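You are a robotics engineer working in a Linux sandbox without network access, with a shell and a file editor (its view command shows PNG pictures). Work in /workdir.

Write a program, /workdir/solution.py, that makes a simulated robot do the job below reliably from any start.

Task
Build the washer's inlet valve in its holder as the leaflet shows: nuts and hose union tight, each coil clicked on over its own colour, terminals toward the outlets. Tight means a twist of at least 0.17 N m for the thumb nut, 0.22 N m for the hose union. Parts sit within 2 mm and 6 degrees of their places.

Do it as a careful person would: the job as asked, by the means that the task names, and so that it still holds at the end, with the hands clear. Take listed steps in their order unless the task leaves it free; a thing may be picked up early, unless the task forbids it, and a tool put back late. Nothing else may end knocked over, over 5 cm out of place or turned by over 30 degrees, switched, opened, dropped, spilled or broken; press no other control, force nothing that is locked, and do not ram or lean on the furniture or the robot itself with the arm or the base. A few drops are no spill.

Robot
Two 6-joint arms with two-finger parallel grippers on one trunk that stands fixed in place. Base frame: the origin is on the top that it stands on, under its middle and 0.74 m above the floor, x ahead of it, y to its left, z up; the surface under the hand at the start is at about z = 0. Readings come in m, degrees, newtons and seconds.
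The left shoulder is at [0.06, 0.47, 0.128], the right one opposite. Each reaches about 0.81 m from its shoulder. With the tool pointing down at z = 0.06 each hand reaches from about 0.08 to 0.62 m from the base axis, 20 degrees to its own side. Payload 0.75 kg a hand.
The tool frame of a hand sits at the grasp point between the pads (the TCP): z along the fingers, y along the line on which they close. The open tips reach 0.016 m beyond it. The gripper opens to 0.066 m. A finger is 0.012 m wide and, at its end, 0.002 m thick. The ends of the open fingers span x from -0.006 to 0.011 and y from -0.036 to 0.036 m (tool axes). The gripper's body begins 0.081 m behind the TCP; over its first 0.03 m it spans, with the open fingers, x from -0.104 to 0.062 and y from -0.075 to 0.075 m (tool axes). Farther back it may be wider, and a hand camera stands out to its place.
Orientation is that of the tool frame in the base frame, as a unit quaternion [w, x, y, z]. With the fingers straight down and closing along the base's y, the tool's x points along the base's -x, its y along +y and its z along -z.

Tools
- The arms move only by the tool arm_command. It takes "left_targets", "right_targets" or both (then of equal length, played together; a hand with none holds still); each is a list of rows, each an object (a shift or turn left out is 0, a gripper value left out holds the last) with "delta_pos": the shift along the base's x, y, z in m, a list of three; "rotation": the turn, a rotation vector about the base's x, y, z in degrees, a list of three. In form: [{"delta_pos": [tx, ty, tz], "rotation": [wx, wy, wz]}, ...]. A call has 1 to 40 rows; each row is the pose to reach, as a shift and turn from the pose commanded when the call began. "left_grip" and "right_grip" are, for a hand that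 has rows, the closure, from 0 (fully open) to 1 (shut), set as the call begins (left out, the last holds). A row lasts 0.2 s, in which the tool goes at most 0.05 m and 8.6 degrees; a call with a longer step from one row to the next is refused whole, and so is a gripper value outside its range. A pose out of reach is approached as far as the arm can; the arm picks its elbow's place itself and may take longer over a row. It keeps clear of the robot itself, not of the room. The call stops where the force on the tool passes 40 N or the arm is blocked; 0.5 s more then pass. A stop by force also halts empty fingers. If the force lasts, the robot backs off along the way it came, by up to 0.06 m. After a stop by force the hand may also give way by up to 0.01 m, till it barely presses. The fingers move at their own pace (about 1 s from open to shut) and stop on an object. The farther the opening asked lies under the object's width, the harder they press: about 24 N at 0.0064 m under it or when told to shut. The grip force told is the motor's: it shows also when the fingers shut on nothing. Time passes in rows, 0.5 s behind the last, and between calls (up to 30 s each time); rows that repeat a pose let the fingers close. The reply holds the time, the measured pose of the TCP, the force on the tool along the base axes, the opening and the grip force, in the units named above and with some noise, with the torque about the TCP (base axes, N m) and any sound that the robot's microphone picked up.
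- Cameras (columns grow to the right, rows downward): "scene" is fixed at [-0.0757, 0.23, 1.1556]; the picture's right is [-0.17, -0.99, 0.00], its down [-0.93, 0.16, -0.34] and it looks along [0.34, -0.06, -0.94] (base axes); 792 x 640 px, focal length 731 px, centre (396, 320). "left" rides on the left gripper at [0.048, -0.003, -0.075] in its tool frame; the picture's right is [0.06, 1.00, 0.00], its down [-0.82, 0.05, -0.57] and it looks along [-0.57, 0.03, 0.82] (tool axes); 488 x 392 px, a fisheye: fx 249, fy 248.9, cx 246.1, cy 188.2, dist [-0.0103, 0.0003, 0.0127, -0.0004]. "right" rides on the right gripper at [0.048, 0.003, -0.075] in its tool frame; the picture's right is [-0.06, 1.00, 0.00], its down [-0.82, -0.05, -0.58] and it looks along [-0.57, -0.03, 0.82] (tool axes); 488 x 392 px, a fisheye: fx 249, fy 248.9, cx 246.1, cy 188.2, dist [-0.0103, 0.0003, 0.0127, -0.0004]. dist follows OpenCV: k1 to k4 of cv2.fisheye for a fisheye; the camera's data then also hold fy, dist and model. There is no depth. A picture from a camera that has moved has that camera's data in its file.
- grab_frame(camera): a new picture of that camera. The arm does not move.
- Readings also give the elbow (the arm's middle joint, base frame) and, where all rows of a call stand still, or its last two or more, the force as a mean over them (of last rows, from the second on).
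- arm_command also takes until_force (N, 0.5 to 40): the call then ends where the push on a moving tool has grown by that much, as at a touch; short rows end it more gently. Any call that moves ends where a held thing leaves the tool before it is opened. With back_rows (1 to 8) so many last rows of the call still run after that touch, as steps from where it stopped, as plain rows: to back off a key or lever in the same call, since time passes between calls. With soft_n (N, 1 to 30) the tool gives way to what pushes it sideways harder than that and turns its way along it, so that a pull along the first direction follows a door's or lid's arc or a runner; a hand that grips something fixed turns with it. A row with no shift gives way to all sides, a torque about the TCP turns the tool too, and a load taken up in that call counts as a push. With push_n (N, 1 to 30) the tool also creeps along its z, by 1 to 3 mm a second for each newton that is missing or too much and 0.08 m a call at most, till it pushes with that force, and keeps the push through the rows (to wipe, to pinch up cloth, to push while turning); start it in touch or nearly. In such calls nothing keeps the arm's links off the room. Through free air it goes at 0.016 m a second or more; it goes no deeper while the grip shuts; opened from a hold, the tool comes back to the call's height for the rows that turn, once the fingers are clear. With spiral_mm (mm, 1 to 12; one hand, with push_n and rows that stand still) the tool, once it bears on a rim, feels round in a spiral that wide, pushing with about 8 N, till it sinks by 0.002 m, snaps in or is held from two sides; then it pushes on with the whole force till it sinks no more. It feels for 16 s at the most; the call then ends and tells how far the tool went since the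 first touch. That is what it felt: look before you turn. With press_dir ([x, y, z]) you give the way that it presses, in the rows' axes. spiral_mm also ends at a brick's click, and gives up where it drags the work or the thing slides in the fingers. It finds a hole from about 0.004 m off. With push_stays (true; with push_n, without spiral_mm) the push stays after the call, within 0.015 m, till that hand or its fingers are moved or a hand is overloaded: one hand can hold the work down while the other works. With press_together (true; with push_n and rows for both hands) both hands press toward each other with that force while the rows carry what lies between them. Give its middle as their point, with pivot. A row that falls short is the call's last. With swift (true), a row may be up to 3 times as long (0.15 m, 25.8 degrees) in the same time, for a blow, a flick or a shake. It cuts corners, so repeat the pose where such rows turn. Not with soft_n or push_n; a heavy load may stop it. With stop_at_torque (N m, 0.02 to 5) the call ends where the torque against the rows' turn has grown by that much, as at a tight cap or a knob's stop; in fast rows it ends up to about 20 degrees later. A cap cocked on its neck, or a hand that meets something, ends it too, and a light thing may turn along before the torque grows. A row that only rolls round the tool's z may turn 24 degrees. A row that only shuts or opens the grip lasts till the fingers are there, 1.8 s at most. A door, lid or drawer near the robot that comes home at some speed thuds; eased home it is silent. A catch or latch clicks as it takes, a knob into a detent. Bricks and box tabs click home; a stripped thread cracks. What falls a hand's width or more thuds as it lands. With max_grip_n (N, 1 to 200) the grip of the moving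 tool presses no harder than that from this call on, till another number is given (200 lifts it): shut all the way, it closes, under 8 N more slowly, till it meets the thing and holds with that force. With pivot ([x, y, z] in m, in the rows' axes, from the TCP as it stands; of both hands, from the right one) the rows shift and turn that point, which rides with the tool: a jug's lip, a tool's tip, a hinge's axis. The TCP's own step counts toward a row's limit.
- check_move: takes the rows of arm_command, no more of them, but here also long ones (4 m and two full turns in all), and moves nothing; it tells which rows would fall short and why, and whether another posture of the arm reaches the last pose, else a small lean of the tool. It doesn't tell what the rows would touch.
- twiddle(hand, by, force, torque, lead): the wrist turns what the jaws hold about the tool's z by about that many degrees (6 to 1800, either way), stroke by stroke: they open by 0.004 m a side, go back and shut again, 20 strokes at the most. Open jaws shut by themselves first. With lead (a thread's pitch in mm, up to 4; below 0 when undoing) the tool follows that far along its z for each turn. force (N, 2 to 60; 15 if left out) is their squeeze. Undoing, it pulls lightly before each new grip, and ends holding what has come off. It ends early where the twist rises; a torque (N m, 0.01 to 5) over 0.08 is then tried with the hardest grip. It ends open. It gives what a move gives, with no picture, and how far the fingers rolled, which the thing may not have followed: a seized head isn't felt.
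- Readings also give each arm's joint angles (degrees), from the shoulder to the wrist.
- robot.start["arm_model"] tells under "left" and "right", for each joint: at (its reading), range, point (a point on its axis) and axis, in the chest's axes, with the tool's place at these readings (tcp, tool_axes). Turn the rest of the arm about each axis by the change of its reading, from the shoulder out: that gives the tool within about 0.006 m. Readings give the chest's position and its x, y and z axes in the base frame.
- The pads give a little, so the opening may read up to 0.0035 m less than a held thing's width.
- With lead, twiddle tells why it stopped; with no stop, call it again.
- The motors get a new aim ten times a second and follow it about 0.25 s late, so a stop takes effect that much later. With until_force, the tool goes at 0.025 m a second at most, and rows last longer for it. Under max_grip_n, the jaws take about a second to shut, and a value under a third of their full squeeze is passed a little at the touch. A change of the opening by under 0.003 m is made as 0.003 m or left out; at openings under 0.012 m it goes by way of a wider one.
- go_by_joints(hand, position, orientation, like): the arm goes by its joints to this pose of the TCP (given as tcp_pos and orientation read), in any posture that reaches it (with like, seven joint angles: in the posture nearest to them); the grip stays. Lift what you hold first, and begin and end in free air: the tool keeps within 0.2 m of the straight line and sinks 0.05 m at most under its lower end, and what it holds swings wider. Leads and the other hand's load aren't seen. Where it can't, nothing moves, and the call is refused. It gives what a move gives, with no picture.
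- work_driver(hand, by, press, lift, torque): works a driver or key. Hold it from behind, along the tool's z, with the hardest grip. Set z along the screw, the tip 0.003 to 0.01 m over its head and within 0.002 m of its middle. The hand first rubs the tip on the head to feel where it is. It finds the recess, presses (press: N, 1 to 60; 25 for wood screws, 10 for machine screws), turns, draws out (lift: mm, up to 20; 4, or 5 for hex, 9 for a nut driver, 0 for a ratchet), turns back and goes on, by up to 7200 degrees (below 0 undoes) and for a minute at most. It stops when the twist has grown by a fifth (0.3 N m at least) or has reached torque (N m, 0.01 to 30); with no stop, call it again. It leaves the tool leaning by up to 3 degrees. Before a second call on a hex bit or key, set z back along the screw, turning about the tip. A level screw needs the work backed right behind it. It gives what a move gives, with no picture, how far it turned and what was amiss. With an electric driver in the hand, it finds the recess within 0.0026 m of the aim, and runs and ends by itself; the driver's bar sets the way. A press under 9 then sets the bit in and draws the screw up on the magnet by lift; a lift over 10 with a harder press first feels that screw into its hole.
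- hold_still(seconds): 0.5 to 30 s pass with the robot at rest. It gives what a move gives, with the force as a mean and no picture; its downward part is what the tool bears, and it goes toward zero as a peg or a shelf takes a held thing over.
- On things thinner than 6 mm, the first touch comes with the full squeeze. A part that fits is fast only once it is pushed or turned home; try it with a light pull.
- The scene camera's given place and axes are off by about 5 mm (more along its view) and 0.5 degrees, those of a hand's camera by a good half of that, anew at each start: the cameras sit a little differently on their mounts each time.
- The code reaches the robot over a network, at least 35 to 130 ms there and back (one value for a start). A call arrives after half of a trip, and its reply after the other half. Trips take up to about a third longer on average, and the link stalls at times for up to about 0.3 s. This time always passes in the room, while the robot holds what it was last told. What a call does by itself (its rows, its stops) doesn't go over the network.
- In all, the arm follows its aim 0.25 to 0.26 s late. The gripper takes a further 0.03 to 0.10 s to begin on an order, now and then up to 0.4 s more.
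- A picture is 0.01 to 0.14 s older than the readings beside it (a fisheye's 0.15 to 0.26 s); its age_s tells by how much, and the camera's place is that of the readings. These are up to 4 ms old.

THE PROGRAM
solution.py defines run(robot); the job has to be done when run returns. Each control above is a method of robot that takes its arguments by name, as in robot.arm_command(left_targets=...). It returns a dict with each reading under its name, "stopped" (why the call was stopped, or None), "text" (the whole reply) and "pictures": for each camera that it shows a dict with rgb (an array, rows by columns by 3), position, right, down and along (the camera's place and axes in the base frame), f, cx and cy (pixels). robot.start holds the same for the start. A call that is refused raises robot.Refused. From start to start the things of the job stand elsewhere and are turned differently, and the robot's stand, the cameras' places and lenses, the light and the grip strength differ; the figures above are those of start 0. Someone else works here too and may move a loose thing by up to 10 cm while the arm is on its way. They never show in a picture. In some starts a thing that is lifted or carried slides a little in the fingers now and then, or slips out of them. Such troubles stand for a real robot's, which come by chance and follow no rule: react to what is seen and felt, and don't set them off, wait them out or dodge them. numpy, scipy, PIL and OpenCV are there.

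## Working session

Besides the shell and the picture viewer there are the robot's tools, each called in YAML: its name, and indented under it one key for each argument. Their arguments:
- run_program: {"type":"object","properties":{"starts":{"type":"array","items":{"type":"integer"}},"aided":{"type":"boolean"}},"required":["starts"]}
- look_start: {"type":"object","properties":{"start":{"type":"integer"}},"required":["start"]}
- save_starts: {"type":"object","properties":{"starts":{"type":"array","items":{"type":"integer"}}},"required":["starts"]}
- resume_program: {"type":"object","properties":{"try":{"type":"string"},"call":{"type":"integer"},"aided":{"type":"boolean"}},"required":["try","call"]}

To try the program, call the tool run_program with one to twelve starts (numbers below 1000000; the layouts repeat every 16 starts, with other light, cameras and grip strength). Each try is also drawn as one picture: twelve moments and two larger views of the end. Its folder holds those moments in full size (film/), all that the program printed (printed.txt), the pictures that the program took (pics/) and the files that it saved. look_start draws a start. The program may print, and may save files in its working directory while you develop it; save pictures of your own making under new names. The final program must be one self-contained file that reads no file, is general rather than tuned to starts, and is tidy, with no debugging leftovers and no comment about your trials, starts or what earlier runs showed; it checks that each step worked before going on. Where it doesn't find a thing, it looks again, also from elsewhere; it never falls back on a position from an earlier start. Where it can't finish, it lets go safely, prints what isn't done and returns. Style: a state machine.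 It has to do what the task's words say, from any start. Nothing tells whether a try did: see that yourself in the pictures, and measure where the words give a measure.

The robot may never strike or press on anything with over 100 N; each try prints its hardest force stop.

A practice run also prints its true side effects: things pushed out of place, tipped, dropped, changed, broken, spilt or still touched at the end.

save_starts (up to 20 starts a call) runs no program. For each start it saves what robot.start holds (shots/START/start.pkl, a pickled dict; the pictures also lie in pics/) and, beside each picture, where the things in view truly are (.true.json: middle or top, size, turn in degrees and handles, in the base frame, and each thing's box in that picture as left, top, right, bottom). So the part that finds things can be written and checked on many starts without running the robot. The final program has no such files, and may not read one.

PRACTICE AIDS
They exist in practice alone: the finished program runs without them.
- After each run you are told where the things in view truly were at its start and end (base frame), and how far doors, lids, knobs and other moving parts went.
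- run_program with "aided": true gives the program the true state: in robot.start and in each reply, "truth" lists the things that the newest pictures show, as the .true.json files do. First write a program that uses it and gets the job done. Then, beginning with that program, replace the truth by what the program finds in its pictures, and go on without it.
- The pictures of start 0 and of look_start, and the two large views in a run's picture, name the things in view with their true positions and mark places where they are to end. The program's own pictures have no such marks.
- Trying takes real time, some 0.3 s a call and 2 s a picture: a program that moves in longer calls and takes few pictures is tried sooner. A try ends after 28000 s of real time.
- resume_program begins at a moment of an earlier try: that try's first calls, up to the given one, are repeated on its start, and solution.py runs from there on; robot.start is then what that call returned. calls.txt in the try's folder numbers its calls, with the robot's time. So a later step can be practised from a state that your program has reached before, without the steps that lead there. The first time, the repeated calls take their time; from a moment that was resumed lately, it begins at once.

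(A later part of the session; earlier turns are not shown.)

```bash
cd /workdir; ls; wc -l src/*; cat mk.sh
```

```text
__pycache__
an.py
an5.py
ba.py
ba10.pkl
cal0.pkl
cal10.pkl
ck.py
close.pkl
dev.py
ds.py
ed.py
ef.py
ef2.py
ef3.py
ef4.py
errfit.py
exp
fs.py
geo.py
gm.py
hh.py
ih.py
ihs.py
jobs
kin.py
mk.sh
mont.py
mount0.pkl
off.py
pics
plot.py
rm.py
rp.py
runs
sc.py
sfm.py
sfm0.pkl
sfm1.pkl
shots
show.py
solution.py
src
src_bak10
src_bak11
src_bak7
src_bak8
src_bak9
st.py
start0
sv.py
t.py
t10.py
t11.py
t12.py
t13.py
t14.py
t2.py
t3.py
t4.py
t5.py
t6.py
t7.py
t8.py
t9.py
tc.py
tr.py
tt.py
v
zoom.py
    77 src/a_head.py
   118 src/b_shapes.py
    77 src/c_view.py
   383 src/d_arm.py
   142 src/e_calib.py
   130 src/f_kinds.py
   174 src/g_see.py
   243 src/h_room.py
    55 src/i_steps.py
   145 src/j_find.py
   557 src/k_job.py
     4 src/z_run.py
  2105 total
#!/bin/bash
cd /workdir
if [ "$1" = final ]; then cat src/*.py | grep -v "# DEV" > solution.py; else (cat src/*.py | sed 's/^def run(robot)/def main(robot)/'; cat exp/rec.py "$@") > solution.py; fi
python3 -m py_compile solution.py
python3 -c "import runpy; runpy.run_path(\"solution.py\")"
```

```bash
cd /workdir; cat src/k_job.py
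```

```text
# ---------------------------------------------------------------- the job

# Poses round each shoulder: radius, azimuth, height, heading from the azimuth, pitch.
SURVEY = {
    "left": [(.45, -60, .14, 0, -20), (.5, -60, .14, -120, -20), (.4, -60, .14, -40, -20), (.4, -60, .1, 80, -20),
             (.5, -75, .14, 80, -20), (.45, -70, .08, 40, 0), (.3, -75, .14, -120, -20), (.3, -80, .09, 0, 25),
             (.25, -90, .14, 40, -20), (.2, -105, .14, 40, -20), (.25, -60, .09, -60, 0), (.35, -45, .1, 40, 25),
             (.3, -45, .14, -40, -20), (.25, -30, .14, -80, -20), (.25, -15, .14, -120, -20),
             (.25, -15, .14, -80, -20), (.25, -15, .14, 120, -20), (.25, -30, .14, 120, -20)],
    "right": [(.45, 45, .14, 40, -20), (.5, 45, .1, 40, -20), (.5, 30, .1, 40, -20), (.4, 30, .09, 40, 25),
              (.45, 30, .1, 0, -20), (.45, 45, .1, 0, -20), (.5, 45, .1, -40, -20), (.5, 45, .14, -120, -20),
              (.55, 60, .09, 0, 25), (.5, 75, .14, -80, -20), (.45, 75, .14, -120, -20), (.3, 75, .14, -120, -20),
              (.2, 75, .14, -80, -20), (.25, 75, .14, 0, -20), (.32, 80, .14, 0, -20), (.35, 55, .09, 60, 0),
              (.3, 35, .12, -40, 0)]}
PARK = {"left": (.24, -35, .2, 0, 0), "right": (.24, 20, .2, 0, 0)}
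TABLE = np.array([(-0.03, -0.45), (0.66, 0.54)])
STOCK = ((HOLDER, 1, 0), (BODY, 1, 0), (PLATE, 1, 14), (RACK, 1, 0), (SEAL, 1, 22), (COIL, 3, 0), (UNION, 1, 0),
         (NUT, 2, 0), (TUBE, 3, 0), (DIAPHRAGM, 3, 0), (STRAINER, 1, 0), (PLUNGER, 3, 5))   # count, height (mm)
FINGERTIPS = Pose(16.5 * MM * EZ)               # on the wrist's axis
PADS = Pose(np.array([3.7, 0, 16.5]) * MM)      # between the middles of the tips
IN_HAND = np.array([1.5 * MM, 0.2 * MM, 2 * MM, 0.3 * DEG, 3 * DEG, 0.3 * DEG])     # along the tool's axes
UNMOVED = np.array([0.4 * MM, 0.2 * MM, 0.2 * MM, 0.3 * DEG, 0.3 * DEG, 0.3 * DEG])
IN_POCKET = np.array([1 * MM, 1 * MM, 0.1 * MM, 0.03 * DEG, 0.03 * DEG, 0.5 * DEG])
IN_SEAT = np.array([1 * MM, 1 * MM, 3 * MM, 4 * DEG, 4 * DEG, 3 * DEG])
SEATED = np.array([2 * MM, 2 * MM, 2.5 * MM, 6 * DEG, 6 * DEG, 5 * DEG])
FEELERS = MM * np.array([0 * EX, 0 * EX, EX, -EX, EY, -EY, 2 * EX, -2 * EX])      # how to aim off, try by try


def round_shoulder(arm, radius, azimuth, z, heading, pitch):
    place = arm.shoulder[:2] + radius * np.array([np.cos(azimuth * DEG), np.sin(azimuth * DEG)])
    return Pose(np.r_[place, z], hand_axes((azimuth + heading) * DEG, pitch * DEG))


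class Job:
    """A state machine: each state is a method that returns the next one, or raises Trouble."""

    PATIENCE = 12       # troubles that one step may meet

    def __init__(self, robot):
        self.robot = robot
        self.arms = [Arm(robot, side) for side in ("left", "right")]
        self.arm = self.arms[0]             # the one that works; the other is parked
        self.room, self.built, self.todo = Room(), [], list(STEPS)
        self.calibration_views, self.surveys = [], 0
        self.troubles = self.misses = self.tamps = 0        # in this step; a miss is a time it did not go in
        self.thing = self.held = None       # the thing being put in, and its pose in the tool's frame
        self.felt_home = False              # whether the hand felt it reach its seat, come tight or click

    def run(self):
        state = self.begin
        while state:
            checkpoint(self, state)  # DEV
            try:
                state = state()
            except (Trouble, self.robot.Refused) as trouble:
                print("%s: %s" % (self.todo[0].name if self.todo else "end", trouble))
                self.troubles += 1
                state = self.after_trouble(state)

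    def after_trouble(self, state):
        if state == self.finish:
            return None
        if state == self.give_up:
            return self.finish
        if self.troubles > self.PATIENCE:
            return self.give_up
        if state in (self.screw, self.screw_again, self.press, self.tamp):
            return self.let_go
        return state if state == self.survey else self.recover

    # ------------------------------------------------------------ moving about

    def use(self, arm):
        if arm is not self.arm:
            self.park()
            arm.read(self.arm.reply)
            self.arm = arm

    def nearer_arm(self, point):
        return min(self.arms, key=lambda arm: arm.radius(point))

    def park(self):
        self.travel(round_shoulder(self.arm, *PARK[self.arm.side]))

    @property
    def skyline(self):
        """The height of the tallest thing."""
        return max([0.05] + [thing.top for thing in self.built])

    @property
    def hang(self):
        """How far the hand or its load reaches under the TCP."""
        return max(20 * MM, self.arm.pose.p[2] - self.load.bottom) if self.held else 20 * MM

    @property
    def load(self):
        return Thing(self.thing.kind, self.arm.pose @ self.held)

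    def travel(self, goal, opening=None):
        """Goes to a pose over the top of everything."""
        arm, height = self.arm, self.skyline + 28 * MM + self.hang
        arm.move(*arm.way_up(arm.pose, height), *arm.way_up(goal, height)[::-1], goal, opening=opening)

    def rise(self, top):
        """Draws the hand and its load slowly up till they are clear of that height."""
        self.arm.move(*self.arm.way_up(self.arm.pose, top + 6 * MM + self.hang), pace=0.008)

    def look_from(self, places):
        """Views from those of these poses round the shoulder that the arm can take."""
        arm, views = self.arm, []
        for radius, azimuth, z, heading, pitch in places:
            pose = round_shoulder(arm, radius, azimuth, max(z, self.skyline + 0.05) if self.built else z, heading, pitch)
            if arm.posture(pose) is not None:
                (arm.move if views else self.travel)(pose, opening=arm.WIDEST)
                views.append(arm.view())
        return views

    def look_round(self, point, spread):
        """Views of a place from four sides."""
        self.use(self.nearer_arm(point))
        arm = self.arm
        radius, azimuth = np.clip(arm.radius(point), 0.2 + spread, 0.5 - spread), arm.azimuth(point)
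        return self.look_from([(radius + spread * out, (azimuth + spread * side / radius) / DEG, 0.12, heading, -20)
                               for out, side, heading in ((0, 1, -100), (-1, 0, -30), (1, 0, 30), (0, -1, 100))])

    # ------------------------------------------------------------ finding the things

    def begin(self):
        self.arm = self.arms[1]
        self.use(self.arms[0])
        return self.survey

    def survey(self):
        """Looks all over the table, from other places each time; the first views also calibrate the arms."""
        change = np.array([-0.01, 4, 0, 12, 0]) * (0, 1, -1)[self.surveys % 3]
        self.surveys += 1
        views = []
        for arm in sorted(self.arms, key=lambda arm: arm is not self.arm):
            self.use(arm)
            views += self.look_from(SURVEY[arm.side] + change)
        if not self.room.things:
            self.calibration_views += views
            if min(calibrate(self.arms, self.calibration_views)) < 150:
                raise Trouble("the hands' views of the table do not agree")
        self.calibration_views = []
        complete = self.take_stock(views, TABLE)
        self.room.map_table(views)
        return self.choose if complete or self.surveys > 1 else self.survey

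    def search(self):
        """Looks for a thing round the place where it was last."""
        if self.thing:
            self.room.things.remove(self.thing)
            place, self.thing = self.thing.middle, None
            if self.take_stock(self.look_round(place, 0.06), place[:2] + [[-0.17], [0.17]], place):
                return self.choose
        self.troubles += 3
        return self.survey

    def take_stock(self, views, window, middle=None):
        """Forgets the loose things that the views no longer show, adds the missing ones; tells whether all are known."""
        room, maps = self.room, EdgeMaps(views, *window)
        for thing in list(room.things):
            if thing not in self.built and thing.kind not in (HOLDER, STAND) and (
                    middle is None or np.linalg.norm(thing.pose.p - middle) < 0.08):
                room.things.remove(thing)
                seen = seen_in(views, thing, room.things)
                if seen.support > 0.38 and coloured_like(seen.kind, seen.colour):
                    room.things.append(seen)
                else: say("forgot", seen)  # DEV
        for kind, count, usual in STOCK:
            missing = count - len(room.of_kind(kind))
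            if missing:
                lost = self.surveys > 1 or middle is not None
                found = (find_lost if lost else find)(kind, usual * MM, maps, missing, room.things)
                room.things += found + [Thing(STAND, plate.pose.raised(-usual * MM)) for plate in found
                                        if kind is PLATE and not room.of_kind(STAND) and plate.bottom > 13 * MM]
                if found: say("found", *found)  # DEV
        return all(len(room.of_kind(kind)) == count for kind, count, _ in STOCK)

    # ------------------------------------------------------------ fetching

    def choose(self):
        """Picks the thing for the next step, the arm and the way to hold it."""
        if not self.todo:
            return self.finish
        self.step = step = self.todo[0]
        loose = [thing for thing in self.room.of_kind(step.kind) if thing not in self.built
                 and (step.kind is not COIL or coil_colour(thing) == self.rings[BORES.index(round(step.seat.p[0] / MM))])]
        if not loose or not self.room.of_kind(HOLDER):
            raise Trouble("not found")
        relayed = self.thing
        for thing in sorted(loose, key=lambda thing: (thing is not relayed, np.linalg.norm(thing.pose.p - self.seat().p))):
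            found = not thing.fallen and self.bringings(thing, thing is relayed) or turnings(self.arms, self.room, thing)
            if found:
                break
        else:
            raise Trouble("no hand can bring it from where it is")
        self.thing, self.route = thing, min(found, key=lambda route: route.cost + route.relay)
        self.grip, self.felt_home, self.route.arm.clicked = self.route.grip, False, False
        self.turned = self.seat().inverse @ self.route.goal
        say("==", step.name, self.route.arm.side, self.route.cost, "relay" * self.route.relay, "r", self.route.arm.radius(self.route.start.p), self.route.arm.radius(self.route.goal.p), "lean", np.arccos(-(self.route.start @ self.route.hold).R[2, 2]) / DEG, np.arccos(-(self.route.goal @ self.route.hold).R[2, 2]) / DEG, "tilt", self.route.start.tilt / DEG, self.route.goal.tilt / DEG)  # DEV
        return self.locate

    def bringings(self, thing, relayed):
        """The ways of bringing a standing thing to its seat, with one hand or by way of the table."""
        goal, grip = self.seat(), GRIPS[thing.kind]
        found = [route for arm in self.arms for route in routes(arm, self.room, thing, goal, grip)]
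        if any(route.cost < grip.detour or relayed for route in found):
            return found
        return found + relays(self.nearer_arm(thing.pose.p), self.nearer_arm(goal.p), self.room, thing, goal, grip)

    def seat(self):
        if self.step.kind is BODY:
            return self.room.of_kind(HOLDER)[0].pose @ BODY_IN_HOLDER
        return self.built[0].pose @ self.step.seat

    def holding(self):
        arm, grip = self.arm, self.grip
        least = grip.shut - 2 * MM if grip.shut else grip.width - 5 * MM
        return arm.squeeze > 0.8 and least < arm.opening < grip.width + 2 * MM

    @property
    def load_kind(self):
        """The load's shape in the fingers; the soft things, which are not squeezed all the way, give."""
        share = min((self.arm.opening + 1 * MM) / self.grip.width, 1) if self.grip.shut else 1
        return self.thing.kind.squashed(share)

    def locate(self):
        """Brings the open hand over the thing and finds its exact place."""
        route, thing = self.route, self.thing
        self.use(route.arm)
        arm, kind, blockers = self.arm, thing.kind, thing.neighbours(self.room.things)
        tool, opening = route.start @ route.hold, self.grip.wide
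        above = tool.raised(lift_needed(tool, thing.top + 8 * MM))
        if kind is PLUNGER:         # only its long sides show well, so it takes two views to place it
            self.travel(above.raised(15 * MM), opening)
            views = [arm.side_view()]
            arm.move(above)
        else:
            self.travel(above, opening)
            views = []
        views.append(arm.view())
        seen = fit_around(kind, route.start, views, blockers)
        say("look", seen, route.start.way_to(seen.pose))  # DEV
        if kind is NUT and self.troubles <= self.PATIENCE:
            flipped = fit_around(kind, kind.flipped(route.start), views, blockers)
            say("flipped", flipped.support)  # DEV
            if flipped.support > max(seen.support + 0.07, 0.4):
                thing.pose, self.troubles = flipped.pose, self.troubles + 1
                return self.choose
        if seen.support < 0.35:
            raise Trouble("it is no longer where it was")
        thing.pose = seen.pose
        return self.take

    def take(self):
        """Grips the thing, sees how it lies in the fingers and lifts it."""
        arm, thing, kind = self.arm, self.thing, self.thing.kind
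        tool, blockers = thing.pose @ self.route.hold, thing.neighbours(self.room.things)
        if isinstance(self.grip, Pinch):
            arm.settle(tool.raised(arm.height_over(tool)), side=1 * MM, height=3 * MM, yaw=3 * DEG)
        arm.move(tool, pace=0.012)
        arm.settle(tool, side=0.8 * MM, height=0.8 * MM, yaw=(1 if kind.period else 2 if thing.fallen else 5) * DEG)
        arm.grip(self.grip.shut)
        view = arm.view()
        if not self.holding():
            raise Trouble("the fingers did not get it")
        across = view.tool.R[:, 1]
        centred = thing.pose.moved(across * (across @ (view.tool.p - tool.p)))
        gripped = fit(self.load_kind, centred, [view], reaches=(3, 2, 1.5, 1.5), blockers=blockers)
        plain = kind is not PLUNGER and gripped.support > 0.35 and np.linalg.norm(gripped.middle - Thing(kind, centred).middle) < 2 * MM
        self.held = view.tool.inverse @ (gripped.pose if plain else centred)
        self.held_look = self.load_in(view, [self.held], blockers).pose
        say("gripped", arm.tries, arm.opening, arm.squeeze, gripped.support, plain, centred.way_to(gripped.pose), self.held.way_to(self.held_look))  # DEV
        arm.move(arm.pose.raised(0.02), pace=0.008)
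        return self.carry

    def load_in(self, view, guesses, blockers=(), spread=IN_HAND):
        """The load in the tool's frame, as this view alone shows it."""
        seen = best_fit(self.load_kind, [view.tool @ held for held in guesses], [view], spread, reaches=(2.5, 1.5, 1.5),
                        blockers=blockers, axes=view.tool.R)
        return Thing(seen.kind, view.tool.inverse @ seen.pose, seen.support)

    def look_at_load(self):
        """Makes sure that the load is still there, and follows it where it has slid or swung; gives the view."""
        view = self.arm.view()
        if not self.holding():
            raise Trouble("it slipped out of the fingers")
        pads, down = Pose(PADS.p - 4 * MM * EZ), -view.tool.R[2]
        if self.thing.kind is PLUNGER:          # its ends show plainly only now that it is out of its rack
            shifts = np.outer(np.linspace(-3 * MM, 3 * MM, 9), np.cross(EY, down))
            seen = self.load_in(view, [self.held.moved(shift) for shift in shifts], spread=UNMOVED)
            say("plunger", seen.support, self.held.way_to(seen.pose))  # DEV
            if seen.support > 0.25:
                self.held = self.held_look = seen.pose
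        still = self.load_in(view, [self.held_look])
        moved = self.load_in(view, [pads.moved(slide * MM * down, swing * DEG * EY) @ pads.inverse @ self.held_look
                                    for slide in (0, 3, 6, 9) for swing in (0, -10, 10, -22, 22)])
        seen = moved if moved.support > max(still.support + 0.18, 0.45) else still
        slid = self.held_look.way_to(seen.pose)
        say("in hand", still.support, moved.support, self.arm.opening, slid, self.held_look.way_to(moved.pose))  # DEV
        if seen is moved or (seen.support > 0.45 and np.abs(slid[[0, 2, 4]] / (2 * MM, 3 * MM, 4 * DEG)).max() > 1):
            self.held, self.held_look = self.held.moved(slid[:3], slid[3:]), seen.pose
            say("SLID")  # DEV
        return view

    def carry(self):
        arm, route = self.arm, self.route
        if route.relay:
            self.travel((route.goal @ route.hold).raised(10 * MM))
            self.look_at_load()
            return self.set_down
        self.travel((self.seat() @ self.turned).raised(self.step.entry + 10 * MM) @ self.held.inverse)
        view = self.look_at_load()
        if self.built:
            body, load = self.built[0], Thing(self.thing.kind, view.tool @ self.held)
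            seen = fit(BODY, body.pose, [view], IN_POCKET, (2, 1.5, 1.5), [load] + self.built[1:])
            say("body", seen.support, body.pose.way_to(seen.pose))  # DEV
            if seen.support > 0.25:
                body.pose = seen.pose
        self.play = np.zeros(3)
        if self.thing.kind is SEAL:         # the strainer, whose stem it goes over, may stand a little off the middle
            strainer = self.seat() @ Pose(-FLANGE * MM * EZ)
            seen = fit(STRAINER, strainer, [view], IN_POCKET, (2, 1.5, 1.5), [load])
            self.play = (seen.pose.p - strainer.p) * (seen.support > 0.4)
            say("play", seen.support, self.play * 1000)  # DEV
        return self.put_in

    # ------------------------------------------------------------ putting in

    def enter(self, aim, level):
        """Lines the load up just over the height at which it meets a guide, and dips it in."""
        arm = self.arm
        arm.move(aim.raised(level + 3 * MM) @ self.held.inverse, pace=0.005, free=level == self.step.entry)
        arm.settle(aim.raised(level), self.held, 0.45 * MM, 1.7 * MM, (0.4 if self.thing.kind.period else 5) * DEG, 3 * MM)
        say("hover", arm.tries, aim.way_to(arm.pose @ self.held))  # DEV
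        arm.dip(arm.height_over(aim, self.held) - level + 3 * MM)
        say("dip", aim.way_to(arm.pose @ self.held), arm.force)  # DEV

    def release(self):
        arm = self.arm
        top = max(self.skyline, self.load.top) if self.held else self.skyline
        arm.relax(max(self.grip.wide if self.route.relay else self.grip.width + 2 * PLACE_GAP, arm.opening))
        self.held = None
        self.rise(top)

    def set_down(self):
        """Leaves the load on the table: for the other hand, or to drop into a better stance."""
        thing, goal, pinched = self.thing, self.route.goal, isinstance(self.grip, Pinch)
        self.arm.lower(thing.kind.grounded(goal @ self.route.hold @ self.held) if pinched else goal, self.held)
        self.release()
        if pinched:
            thing.pose, self.troubles = goal, self.troubles + 1
            return self.search if self.troubles <= self.PATIENCE else self.give_up
        seen = fit(thing.kind, goal, [self.arm.view()], reaches=(8, 6, 4, 3, 2, 1.5))
        say("relayed", seen, goal.way_to(seen.pose))  # DEV
        thing.pose = seen.pose
        if seen.support < 0.33:
            raise Trouble("it is not where it was set down")
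        return self.choose

    def put_in(self):
        """Enters the load guide by guide; where it bears on a rim, lifts it a little and tries again beside."""
        arm, step = self.arm, self.step
        seat, level = (self.seat() @ self.turned).moved(self.play), step.entry
        for _ in range(3 + len(step.guides)):
            aim = seat.moved(hand_axes(heading_and_lean(arm.pose.R)[0]) @ FEELERS[self.misses % len(FEELERS)])
            self.enter(aim, level)
            ahead = step.guides[step.guides < level - 5 * MM]
            goal = ahead[0] + 5 * MM if len(ahead) else step.rest
            left = arm.lower(aim.raised(goal), self.held)
            if left > 3 * MM and step.kind is SEAL:         # a catch swings it in the light grip
                self.misses = len(FEELERS)
                break
            if left > 3 * MM:
                level = step.entry if goal + left > step.entry - 2 * MM else goal + left
                self.misses += 1
            elif len(ahead):
                level = ahead[0]
            elif step.kind in THREADS:
                return self.screw
            else:
                return self.press
        raise Trouble("it does not go in")

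    def regrip(self, angle, height, spot=FINGERTIPS):
        """Opens, rolls back to an angle and takes hold again, with that spot of the tool that far above the seat."""
        arm = self.arm
        if arm.opening < self.grip.width + PLACE_GAP:
            arm.relax(self.grip.width + 2 * PLACE_GAP)
        arm.send(arm.rolled(angle, 22 * DEG))
        tips = Pose(self.seat().p + height * EZ, hand_axes(heading_and_lean(arm.pose.R)[0]))
        if np.hypot(*((arm.pose @ spot).p - tips.p)[:2]) > 6 * MM:
            raise Trouble("the hand is pushed off")
        arm.settle(tips, spot, 0.9 * MM, 1.2 * MM, 8 * DEG)
        arm.grip(0)
        say("regrip", arm.tries, ((arm.pose @ spot).p - self.seat().p) * 1000, arm.opening)  # DEV
        if not self.holding():
            raise Trouble("the fingers did not get it")

    def screw(self):
        """Turns a nut or the union down stroke by stroke, till it meets its seat and comes tight."""
        arm, grip, rise = self.arm, self.grip, self.step.rest
        pitch, tight = THREADS[self.thing.kind]
        self.thing.pose, self.held = self.seat() @ self.turned, None
        arm.relax(grip.width + 2 * PLACE_GAP)
        first, last = arm.roll_range()
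        for _ in range(int(2 * np.pi * (rise / pitch + 4) / (last - first))):
            self.regrip(first, grip.span[0] + rise)
            before = arm.joints[5]
            arm.bear_down(1.5 * MM)
            met = arm.twist(last, 12 * DEG, 0.6 * tight)
            rise = max(rise - pitch * abs(arm.joints[5] - before) / (2 * np.pi), 0)
            say("stroke", met, (arm.joints[5] - before) / DEG, ((arm.pose @ FINGERTIPS).p - self.seat().p) * 1000, arm.opening, arm.torque)  # DEV
            if met and self.tighten(first, min(rise, 1 * MM), tight):
                self.felt_home = True
                return self.let_go
        raise Trouble("it does not come tight")

    def tighten(self, first, rise, tight):
        """Short strokes, each from a fresh grip, till they meet more than the twist asked for and get no further;
        tells whether they did."""
        arm, met = self.arm, 0
        for start in first + np.arange(8) * 7 * DEG:
            self.regrip(start, self.grip.span[0] + rise, PADS)
            met += arm.twist(start + 35 * DEG, 5 * DEG, 1.3 * tight)
            say("tighten", met, (arm.chain.screw * arm.joints[5] - start) / DEG, ((arm.pose @ PADS).p - self.seat().p) * 1000, arm.opening, arm.torque)  # DEV
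            if met > (1 if arm.chain.screw * arm.joints[5] - start < 10 * DEG else 3):
                return True
        return False

    def screw_again(self):
        """Brings the open hand down again round the thing in its seat."""
        self.use(self.route.arm)
        tool = self.thing.pose.raised(self.step.rest) @ self.route.hold
        above = tool.raised(self.thing.kind.height)
        self.travel(above, self.grip.width + 2 * PLACE_GAP)
        self.arm.settle(above, height=2 * MM, yaw=5 * DEG)
        self.arm.move(tool, pace=0.005)
        return self.screw

    def press(self):
        """With the thing at its seat: a coil is home only once it is pushed till it clicks."""
        if self.thing.kind is COIL:
            self.arm.push(33)
            say("press", self.arm.clicked, self.seat().way_to(self.arm.pose))  # DEV
        self.felt_home = self.thing.kind is not COIL
        return self.let_go

    def tamp(self):
        """Presses on a thing from above with the fingertips, and feels whether it is at its seat."""
        self.use(self.route.arm)
        arm, thing = self.arm, self.thing
        opening, height = np.array(STRADDLE[thing.kind]) * MM
        tool = Pose(thing.pose.p + height * EZ, (thing.pose @ self.route.hold).R) @ PADS.inverse
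        self.travel(tool.raised(self.step.entry + 8 * MM), opening)
        for height in (self.step.entry + 2 * MM, 6 * MM):
            if arm.lower(tool.raised(height)) < 2 * MM:
                arm.settle(tool.raised(height), height=2 * MM, yaw=2 * DEG)
        arm.lower(tool.raised(-(0 if thing.kind is COIL else 5) * MM))
        say("tamped", tool.way_to(arm.pose))  # DEV
        if not -4.5 * MM < arm.height_over(tool) < 2.5 * MM:
            self.felt_home = False
            raise Trouble("it is not felt at its seat")
        return self.press

    def let_go(self):
        self.thing.pose = self.seat() @ self.turned
        self.felt_home |= self.thing.kind is COIL and self.arm.clicked
        self.release()
        return self.check

    def inspect(self, views):
        """The thing, if the views show it at its seat, and whether it sits right there."""
        seat, kind, blockers = self.thing.pose, self.thing.kind, self.thing.neighbours(self.room.things)
        if kind in MOUTHS:          # their edges are faint in the body, but what they cover is dark
            others = [thing for thing in self.built[1:] if np.hypot(*(thing.pose.p - seat.p)[:2]) > 10 * MM]
            say("covered", [colour_of(self.thing, [view], MOUTHS[kind], others)[0].round(2).item() for view in views])  # DEV
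            covered = all(colour_of(self.thing, [view], MOUTHS[kind], others)[0] > 0.25 for view in views)
            return self.thing if covered else None, covered
        home = fit(kind, seat, views, IN_SEAT, (2.5, 2, 1.5, 1.5), blockers)
        high = best_fit(kind, [seat.raised(z * MM) for z in (4, 8, 12)], views, IN_SEAT, blockers=blockers)
        seen = high if high.support > home.support + 0.1 else home
        say("placed", home.support, high.support, seat.way_to(seen.pose), colour_of(seen, views))  # DEV
        if seen.support < (0.3 if coloured_like(kind, colour_of(seen, views)) else 0.55):
            return None, False
        askew = kind in (SEAL, COIL) and seen.support < 0.45
        return seen, np.abs(seat.way_to(seen.pose) / SEATED).max() < 1 and not askew

    def check(self):
        """Looks whether the thing sits in its seat; from more sides where one view leaves a doubt."""
        arm, thing, kind = self.arm, self.thing, self.thing.kind
        arm.move(arm.pose.raised(12 * MM), opening=0.05)
        views = [arm.view()] + ([arm.side_view()] if kind is PLUNGER else [])
        seen, right = self.inspect(views)
        if kind is BODY or not right:
            views = self.look_round(thing.pose.p, 0.04) + views * (kind not in MOUTHS)
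            seen, right = self.inspect(views)
        if not seen:
            raise Trouble("it is not in its seat")
        if not (right and self.felt_home):
            print("%s: it is not home yet" % self.step.name)
            self.troubles += 1
            if self.troubles > self.PATIENCE:
                return self.give_up
            if kind in THREADS:
                return self.screw_again
            self.tamps += 1
            if self.tamps % 3 and (right or kind is not COIL):
                return self.tamp
            thing.pose = seen.pose
            return self.choose
        if kind is BODY:
            thing.pose = fit(BODY, thing.pose, views, blockers=thing.neighbours(self.room.things)).pose
            self.rings = ring_colours(thing, views)
            say("rings", self.rings)  # DEV
        self.built.append(thing)
        self.todo.pop(0)
        self.thing, self.troubles, self.misses, self.tamps = None, 0, 0, 0
        return self.choose

    # ------------------------------------------------------------ when things go wrong, and the end

    def recover(self):
        """Comes up from where the hand is; goes on with its load, or looks for the thing again."""
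        arm = self.arm
        if self.held and self.holding():
            self.rise((arm.pose @ self.held).p[2] + self.step.entry)
            if self.misses >= len(FEELERS):         # it may not lie in the fingers as thought: take it anew
                self.route, self.misses = (asides(self.room, self.thing, self.route) + [self.route])[0], 0
            return self.carry
        if self.held and not self.route.relay and np.hypot(*(self.load.pose.p - self.seat().p)[:2]) < 10 * MM:
            return self.let_go          # it may have dropped into its seat
        if self.held:
            self.thing.pose = upright(*self.load.middle[:2])
        if self.thing:
            self.release()
        return self.search

    def give_up(self):
        """Leaves a load on a free spot, or where it came from."""
        if self.held and self.holding():
            place = ([route.goal for route in asides(self.room, self.thing, self.route)] + [self.route.start])[0]
            self.rise(self.skyline)
            self.travel(place.raised(20 * MM) @ self.held.inverse)
            self.arm.lower(place, self.held)
        if self.thing:
            self.release()
        return self.finish

    def finish(self):
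        print("Not done: " + ", ".join(step.name for step in self.todo) if self.todo else "The valve is built.")
        self.park()
        return None
```

```bash
cd /workdir; cat src/a_head.py src/b_shapes.py src/c_view.py
```

```text
"""Builds the washer's inlet valve in its holder."""
import copy
import re
from functools import cached_property
from itertools import product

import cv2
import numpy as np
from scipy.spatial.transform import Rotation

MM = 1e-3
DEG = np.pi / 180
EX, EY, EZ = np.eye(3)


# ---------------------------------------------------------------- geometry

def turn(vector):
    """Rotation matrix of a rotation vector in radians."""
    return cv2.Rodrigues(np.asarray(vector, float))[0]


def turn_vector(matrix):
    return Rotation.from_matrix(matrix).as_rotvec()


def squared_up(matrix):
    u, _, v = np.linalg.svd(matrix)
    return u @ v


def unit(vector):
    return vector / np.linalg.norm(vector, axis=-1, keepdims=True)


def wrapped(angle, period=2 * np.pi):
    return (angle + period / 2) % period - period / 2


class Pose:
    """A place and its axes; a @ b chains poses, a(points) maps points out of the frame."""

    def __init__(self, p=(0, 0, 0), R=None):
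        self.p = np.array(p, float)
        self.R = np.eye(3) if R is None else np.array(R, float)

    def __matmul__(self, other):
        return Pose(self.p + self.R @ other.p, self.R @ other.R)

    def __call__(self, points):
        return np.asarray(points) @ self.R.T + self.p

    @property
    def inverse(self):
        return Pose(-self.R.T @ self.p, self.R.T)

    @property
    def yaw(self):
        return np.arctan2(self.R[1, 0], self.R[0, 0])

    @property
    def tilt(self):
        return np.arccos(np.clip(self.R[2, 2], -1, 1))

    def moved(self, shift=(0, 0, 0), rotation=(0, 0, 0)):
        """Shifted, and turned about its own origin, along the outer axes."""
        return Pose(self.p + shift, turn(rotation) @ self.R)

    def raised(self, height):
        return Pose(self.p + height * EZ, self.R)

    def way_to(self, other):
        return np.r_[other.p - self.p, turn_vector(other.R @ self.R.T)]


def upright(x, y, z=0.0, yaw=0.0):
    return Pose((x, y, z), turn(yaw * EZ))


# ---------------------------------------------------------------- shapes (given in mm)

class Ring:
    """A level circle that hides nothing: the rim of a hole."""

    def __init__(self, radius, z, x=0.0, y=0.0):
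        self.radius, self.centre = radius * MM, np.array([x, y, z]) * MM
        self.corners, self.core = [self.centre], np.zeros((0, 3))

    def edges(self, eye, step):
        return circle_points(self.centre, self.radius, EX, EY, step)

    def hides(self, eye, points):
        return np.zeros(len(points), bool)

    def distance(self, points):
        return np.full(len(points), np.inf)


class Box:
    """A block, with its upright edges rounded off by corner; rims names the faces that show level edges."""

    def __init__(self, xs, ys, zs, corner=0.0, rims=(0, 1)):
        self.low, self.high = np.sort(np.array([xs, ys, zs]) * MM, axis=1).T
        self.corner, self.rims = corner * MM, rims
        self.corners = list(product(*zip(self.low, self.high)))
        self.core = self.low + list(product((0.1, 0.9), (0.1, 0.9), (0.25, 0.5, 0.75))) * (self.high - self.low)

    def edges(self, eye, step):
        (x0, y0, z0), (x1, y1, z1), trim = self.low, self.high, self.corner
        ends = [] if trim else [((x, y, z0), (x, y, z1)) for x in (x0, x1) for y in (y0, y1)]
        for z in np.array([z0, z1])[list(self.rims)]:
            ends += [((x0 + trim, y, z), (x1 - trim, y, z)) for y in (y0, y1)]
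            ends += [((x, y0 + trim, z), (x, y1 - trim, z)) for x in (x0, x1)]
        return joined([line_points(np.array(start), np.array(end), step) for start, end in ends])

    def hides(self, eye, points):
        ray = points - eye + 1e-12
        a, b = (self.low + SKIN - eye) / ray, (self.high - SKIN - eye) / ray
        enter, leave = np.minimum(a, b).max(1), np.maximum(a, b).min(1)
        return (enter < leave) & (enter < 1) & (leave > 0)

    def distance(self, points):
        return signed_distance(np.maximum(self.low - points, points - self.high))


class Rod:
    """A cylinder along z (or along y, at height y then); rims names the ends that show an edge."""

    def __init__(self, radius, span, x=0.0, y=0.0, rims=(0, 1), along_y=False, sides=True):
        self.radius, self.span, self.rims, self.sides = radius * MM, np.array(span) * MM, rims, sides
        self.u, self.v, self.axis = (EX, EZ, EY) if along_y else (EX, EY, EZ)
        self.foot = (x * self.u + y * self.v) * MM
        self.corners = joined(self.rim(end, 3 * MM) for end in (0, 1))[0]
        self.core = joined(circle_points(self.foot + along * self.axis, 0.8 * self.radius, self.u, self.v, 4 * MM)
                           for along in np.linspace(*self.span, 5)[1:-1])[0]

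    def rim(self, end, step):
        return circle_points(self.foot + self.span[end] * self.axis, self.radius, self.u, self.v, step)

    def edges(self, eye, step):
        found = [self.rim(end, step) for end in self.rims]
        a, b = (eye - self.foot) @ self.u, (eye - self.foot) @ self.v
        if self.sides and np.hypot(a, b) > 1.5 * self.radius:
            spread = np.arccos(self.radius / np.hypot(a, b))
            for angle in np.arctan2(b, a) + np.array([-spread, spread]):
                side = self.foot + self.radius * (np.cos(angle) * self.u + np.sin(angle) * self.v)
                found.append(line_points(side + self.span[0] * self.axis, side + self.span[1] * self.axis, step))
        return joined(found)

    def hides(self, eye, points):
        axes = np.array([self.u, self.v, self.axis]).T
        start, ray = (eye - self.foot) @ axes, (points - eye) @ axes + 1e-12
        a, b = (ray[:, :2] ** 2).sum(1), ray[:, :2] @ start[:2]
        root = b * b - a * (start[:2] @ start[:2] - (self.radius - SKIN) ** 2)
        half = np.sqrt(np.maximum(root, 0))
        low, high = (self.span.min() + SKIN - start[2]) / ray[:, 2], (self.span.max() - SKIN - start[2]) / ray[:, 2]
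        enter = np.maximum((-b - half) / a, np.minimum(low, high))
        leave = np.minimum((-b + half) / a, np.maximum(low, high))
        return (root > 0) & (enter < leave) & (enter < 1) & (leave > 0)

    def distance(self, points):
        u, v, along = np.array([self.u, self.v, self.axis]) @ (points - self.foot).T
        return signed_distance(np.c_[np.hypot(u, v) - self.radius, np.maximum(self.span[0] - along, along - self.span[1])])


SKIN = 0.05 * MM


def signed_distance(beyond):
    return np.linalg.norm(np.maximum(beyond, 0), axis=1) + np.minimum(beyond.max(1), 0)


def joined(pairs):
    pairs = list(pairs) + [(np.zeros((0, 3)), np.zeros((0, 3)))]
    return np.vstack([pair[0] for pair in pairs]), np.vstack([pair[1] for pair in pairs])


def line_points(start, end, step):
    count = max(1, int(np.linalg.norm(end - start) / step + 0.377))
    share = (np.arange(count)[:, None] + 0.5) / count
    return start + share * (end - start), np.tile(unit(end - start), (count, 1))


def circle_points(centre, radius, u, v, step):
    count = max(12, int(2 * np.pi * radius / step))
    angle = np.arange(count)[:, None] * 2 * np.pi / count
    return centre + radius * (np.cos(angle) * u + np.sin(angle) * v), np.cos(angle) * v - np.sin(angle) * u


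def hidden(shape, eye, points):
    """Which points (in the shape's frame) the shape hides from the eye."""
    mask = np.zeros(len(points), bool)
    for piece in shape:
        mask |= piece.hides(eye, points)
    return mask


# ---------------------------------------------------------------- pictures

def camera_pose(picture):
    return Pose(picture["position"], squared_up(np.array([picture["right"], picture["down"], picture["along"]]).T))


class Lens:
    """Maps between a fisheye's pixels and rays in the camera's frame."""

    def __init__(self, picture):
        self.focal = np.array([picture["f"], picture["fy"]])
        self.centre = np.array([picture["cx"], picture["cy"]])
        self.dist = [float(k) for k in picture["dist"]]

    def stretch(self, angle):
        k, t = self.dist, angle * angle
        return 1 + t * (k[0] + t * (k[1] + t * (k[2] + t * k[3])))

    def pixels(self, points):
        off = np.hypot(points[..., 0], points[..., 1]) + 1e-12
        angle = np.minimum(np.arctan2(off, points[..., 2]), 1.5)
        return points[..., :2] * (angle * self.stretch(angle) / off)[..., None] * self.focal + self.centre

    def rays(self, pixels):
        flat = (np.asarray(pixels, float) - self.centre) / self.focal
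        off = np.linalg.norm(flat, axis=-1, keepdims=True) + 1e-12
        angle = off
        for _ in range(8):
            angle = off / self.stretch(angle)
        return np.concatenate([flat * np.sin(angle) / off, np.cos(angle)], -1)


FINGER = ([(-0.6, 0, 16.5), (7.9, 0, 16.5), (7.9, 1.2, 16.5), (15.5, 23, -28), (15.5, 60, -28), (0, 70, -90),
           (-40, 0, -110), (-26.5, 6, -56), (-7, 0.3, -2)],
          [(27.5, 5.5, -46), (29.5, 21, -49), (27, 26, -56), (0, 50, -90), (0, 5.5, -90)])     # outlines, in mm


class View:
    """A picture of a hand's camera, with the arm's readings at that time."""

    def __init__(self, picture, arm):
        self.arm, self.joints, self.opening = arm, arm.joints, arm.opening
        self.lens, self.rgb = Lens(picture), picture["rgb"]
        self.place()

    def place(self):
        """Works out where the camera truly was, by the arm's present calibration."""
        self.tool = self.arm.chain.pose(self.joints)
        self.pose = self.tool @ self.arm.mount
        self.__dict__.pop("clear", None)

    @cached_property
    def image(self):
        return cv2.GaussianBlur(self.rgb.astype(np.float32), (0, 0), 0.6)

    @cached_property
    def clear(self):
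        """1 where neither a finger nor the lens's rim hides the scene."""
        mask = np.zeros(self.rgb.shape[:2], np.uint8)
        cv2.circle(mask, tuple(int(c) for c in self.lens.centre), int(1.04 * self.lens.focal[0]), 1, -1)
        for outline in FINGER:
            corners = np.array(outline) * MM + (0, self.opening / 2, 0)
            points = np.vstack([line_points(a, b, 3 * MM)[0] for a, b in zip(corners, np.roll(corners, -1, 0))])
            for side in (-1, 1):
                pixels = self.lens.pixels(self.arm.mount.inverse(points * (1, side, 1)))
                cv2.fillPoly(mask, [pixels.round().astype(np.int32)], 0)
        return cv2.erode(mask, np.ones((7, 7)), borderValue=0).astype(np.float32)

    def pixels(self, points):
        return self.lens.pixels((np.asarray(points) - self.pose.p) @ self.pose.R)


def sample(image, pixels, how=cv2.INTER_LINEAR):
    """An image's values at a table of pixels (rows by columns by 2)."""
    return cv2.remap(image, pixels.astype(np.float32), None, how)
```

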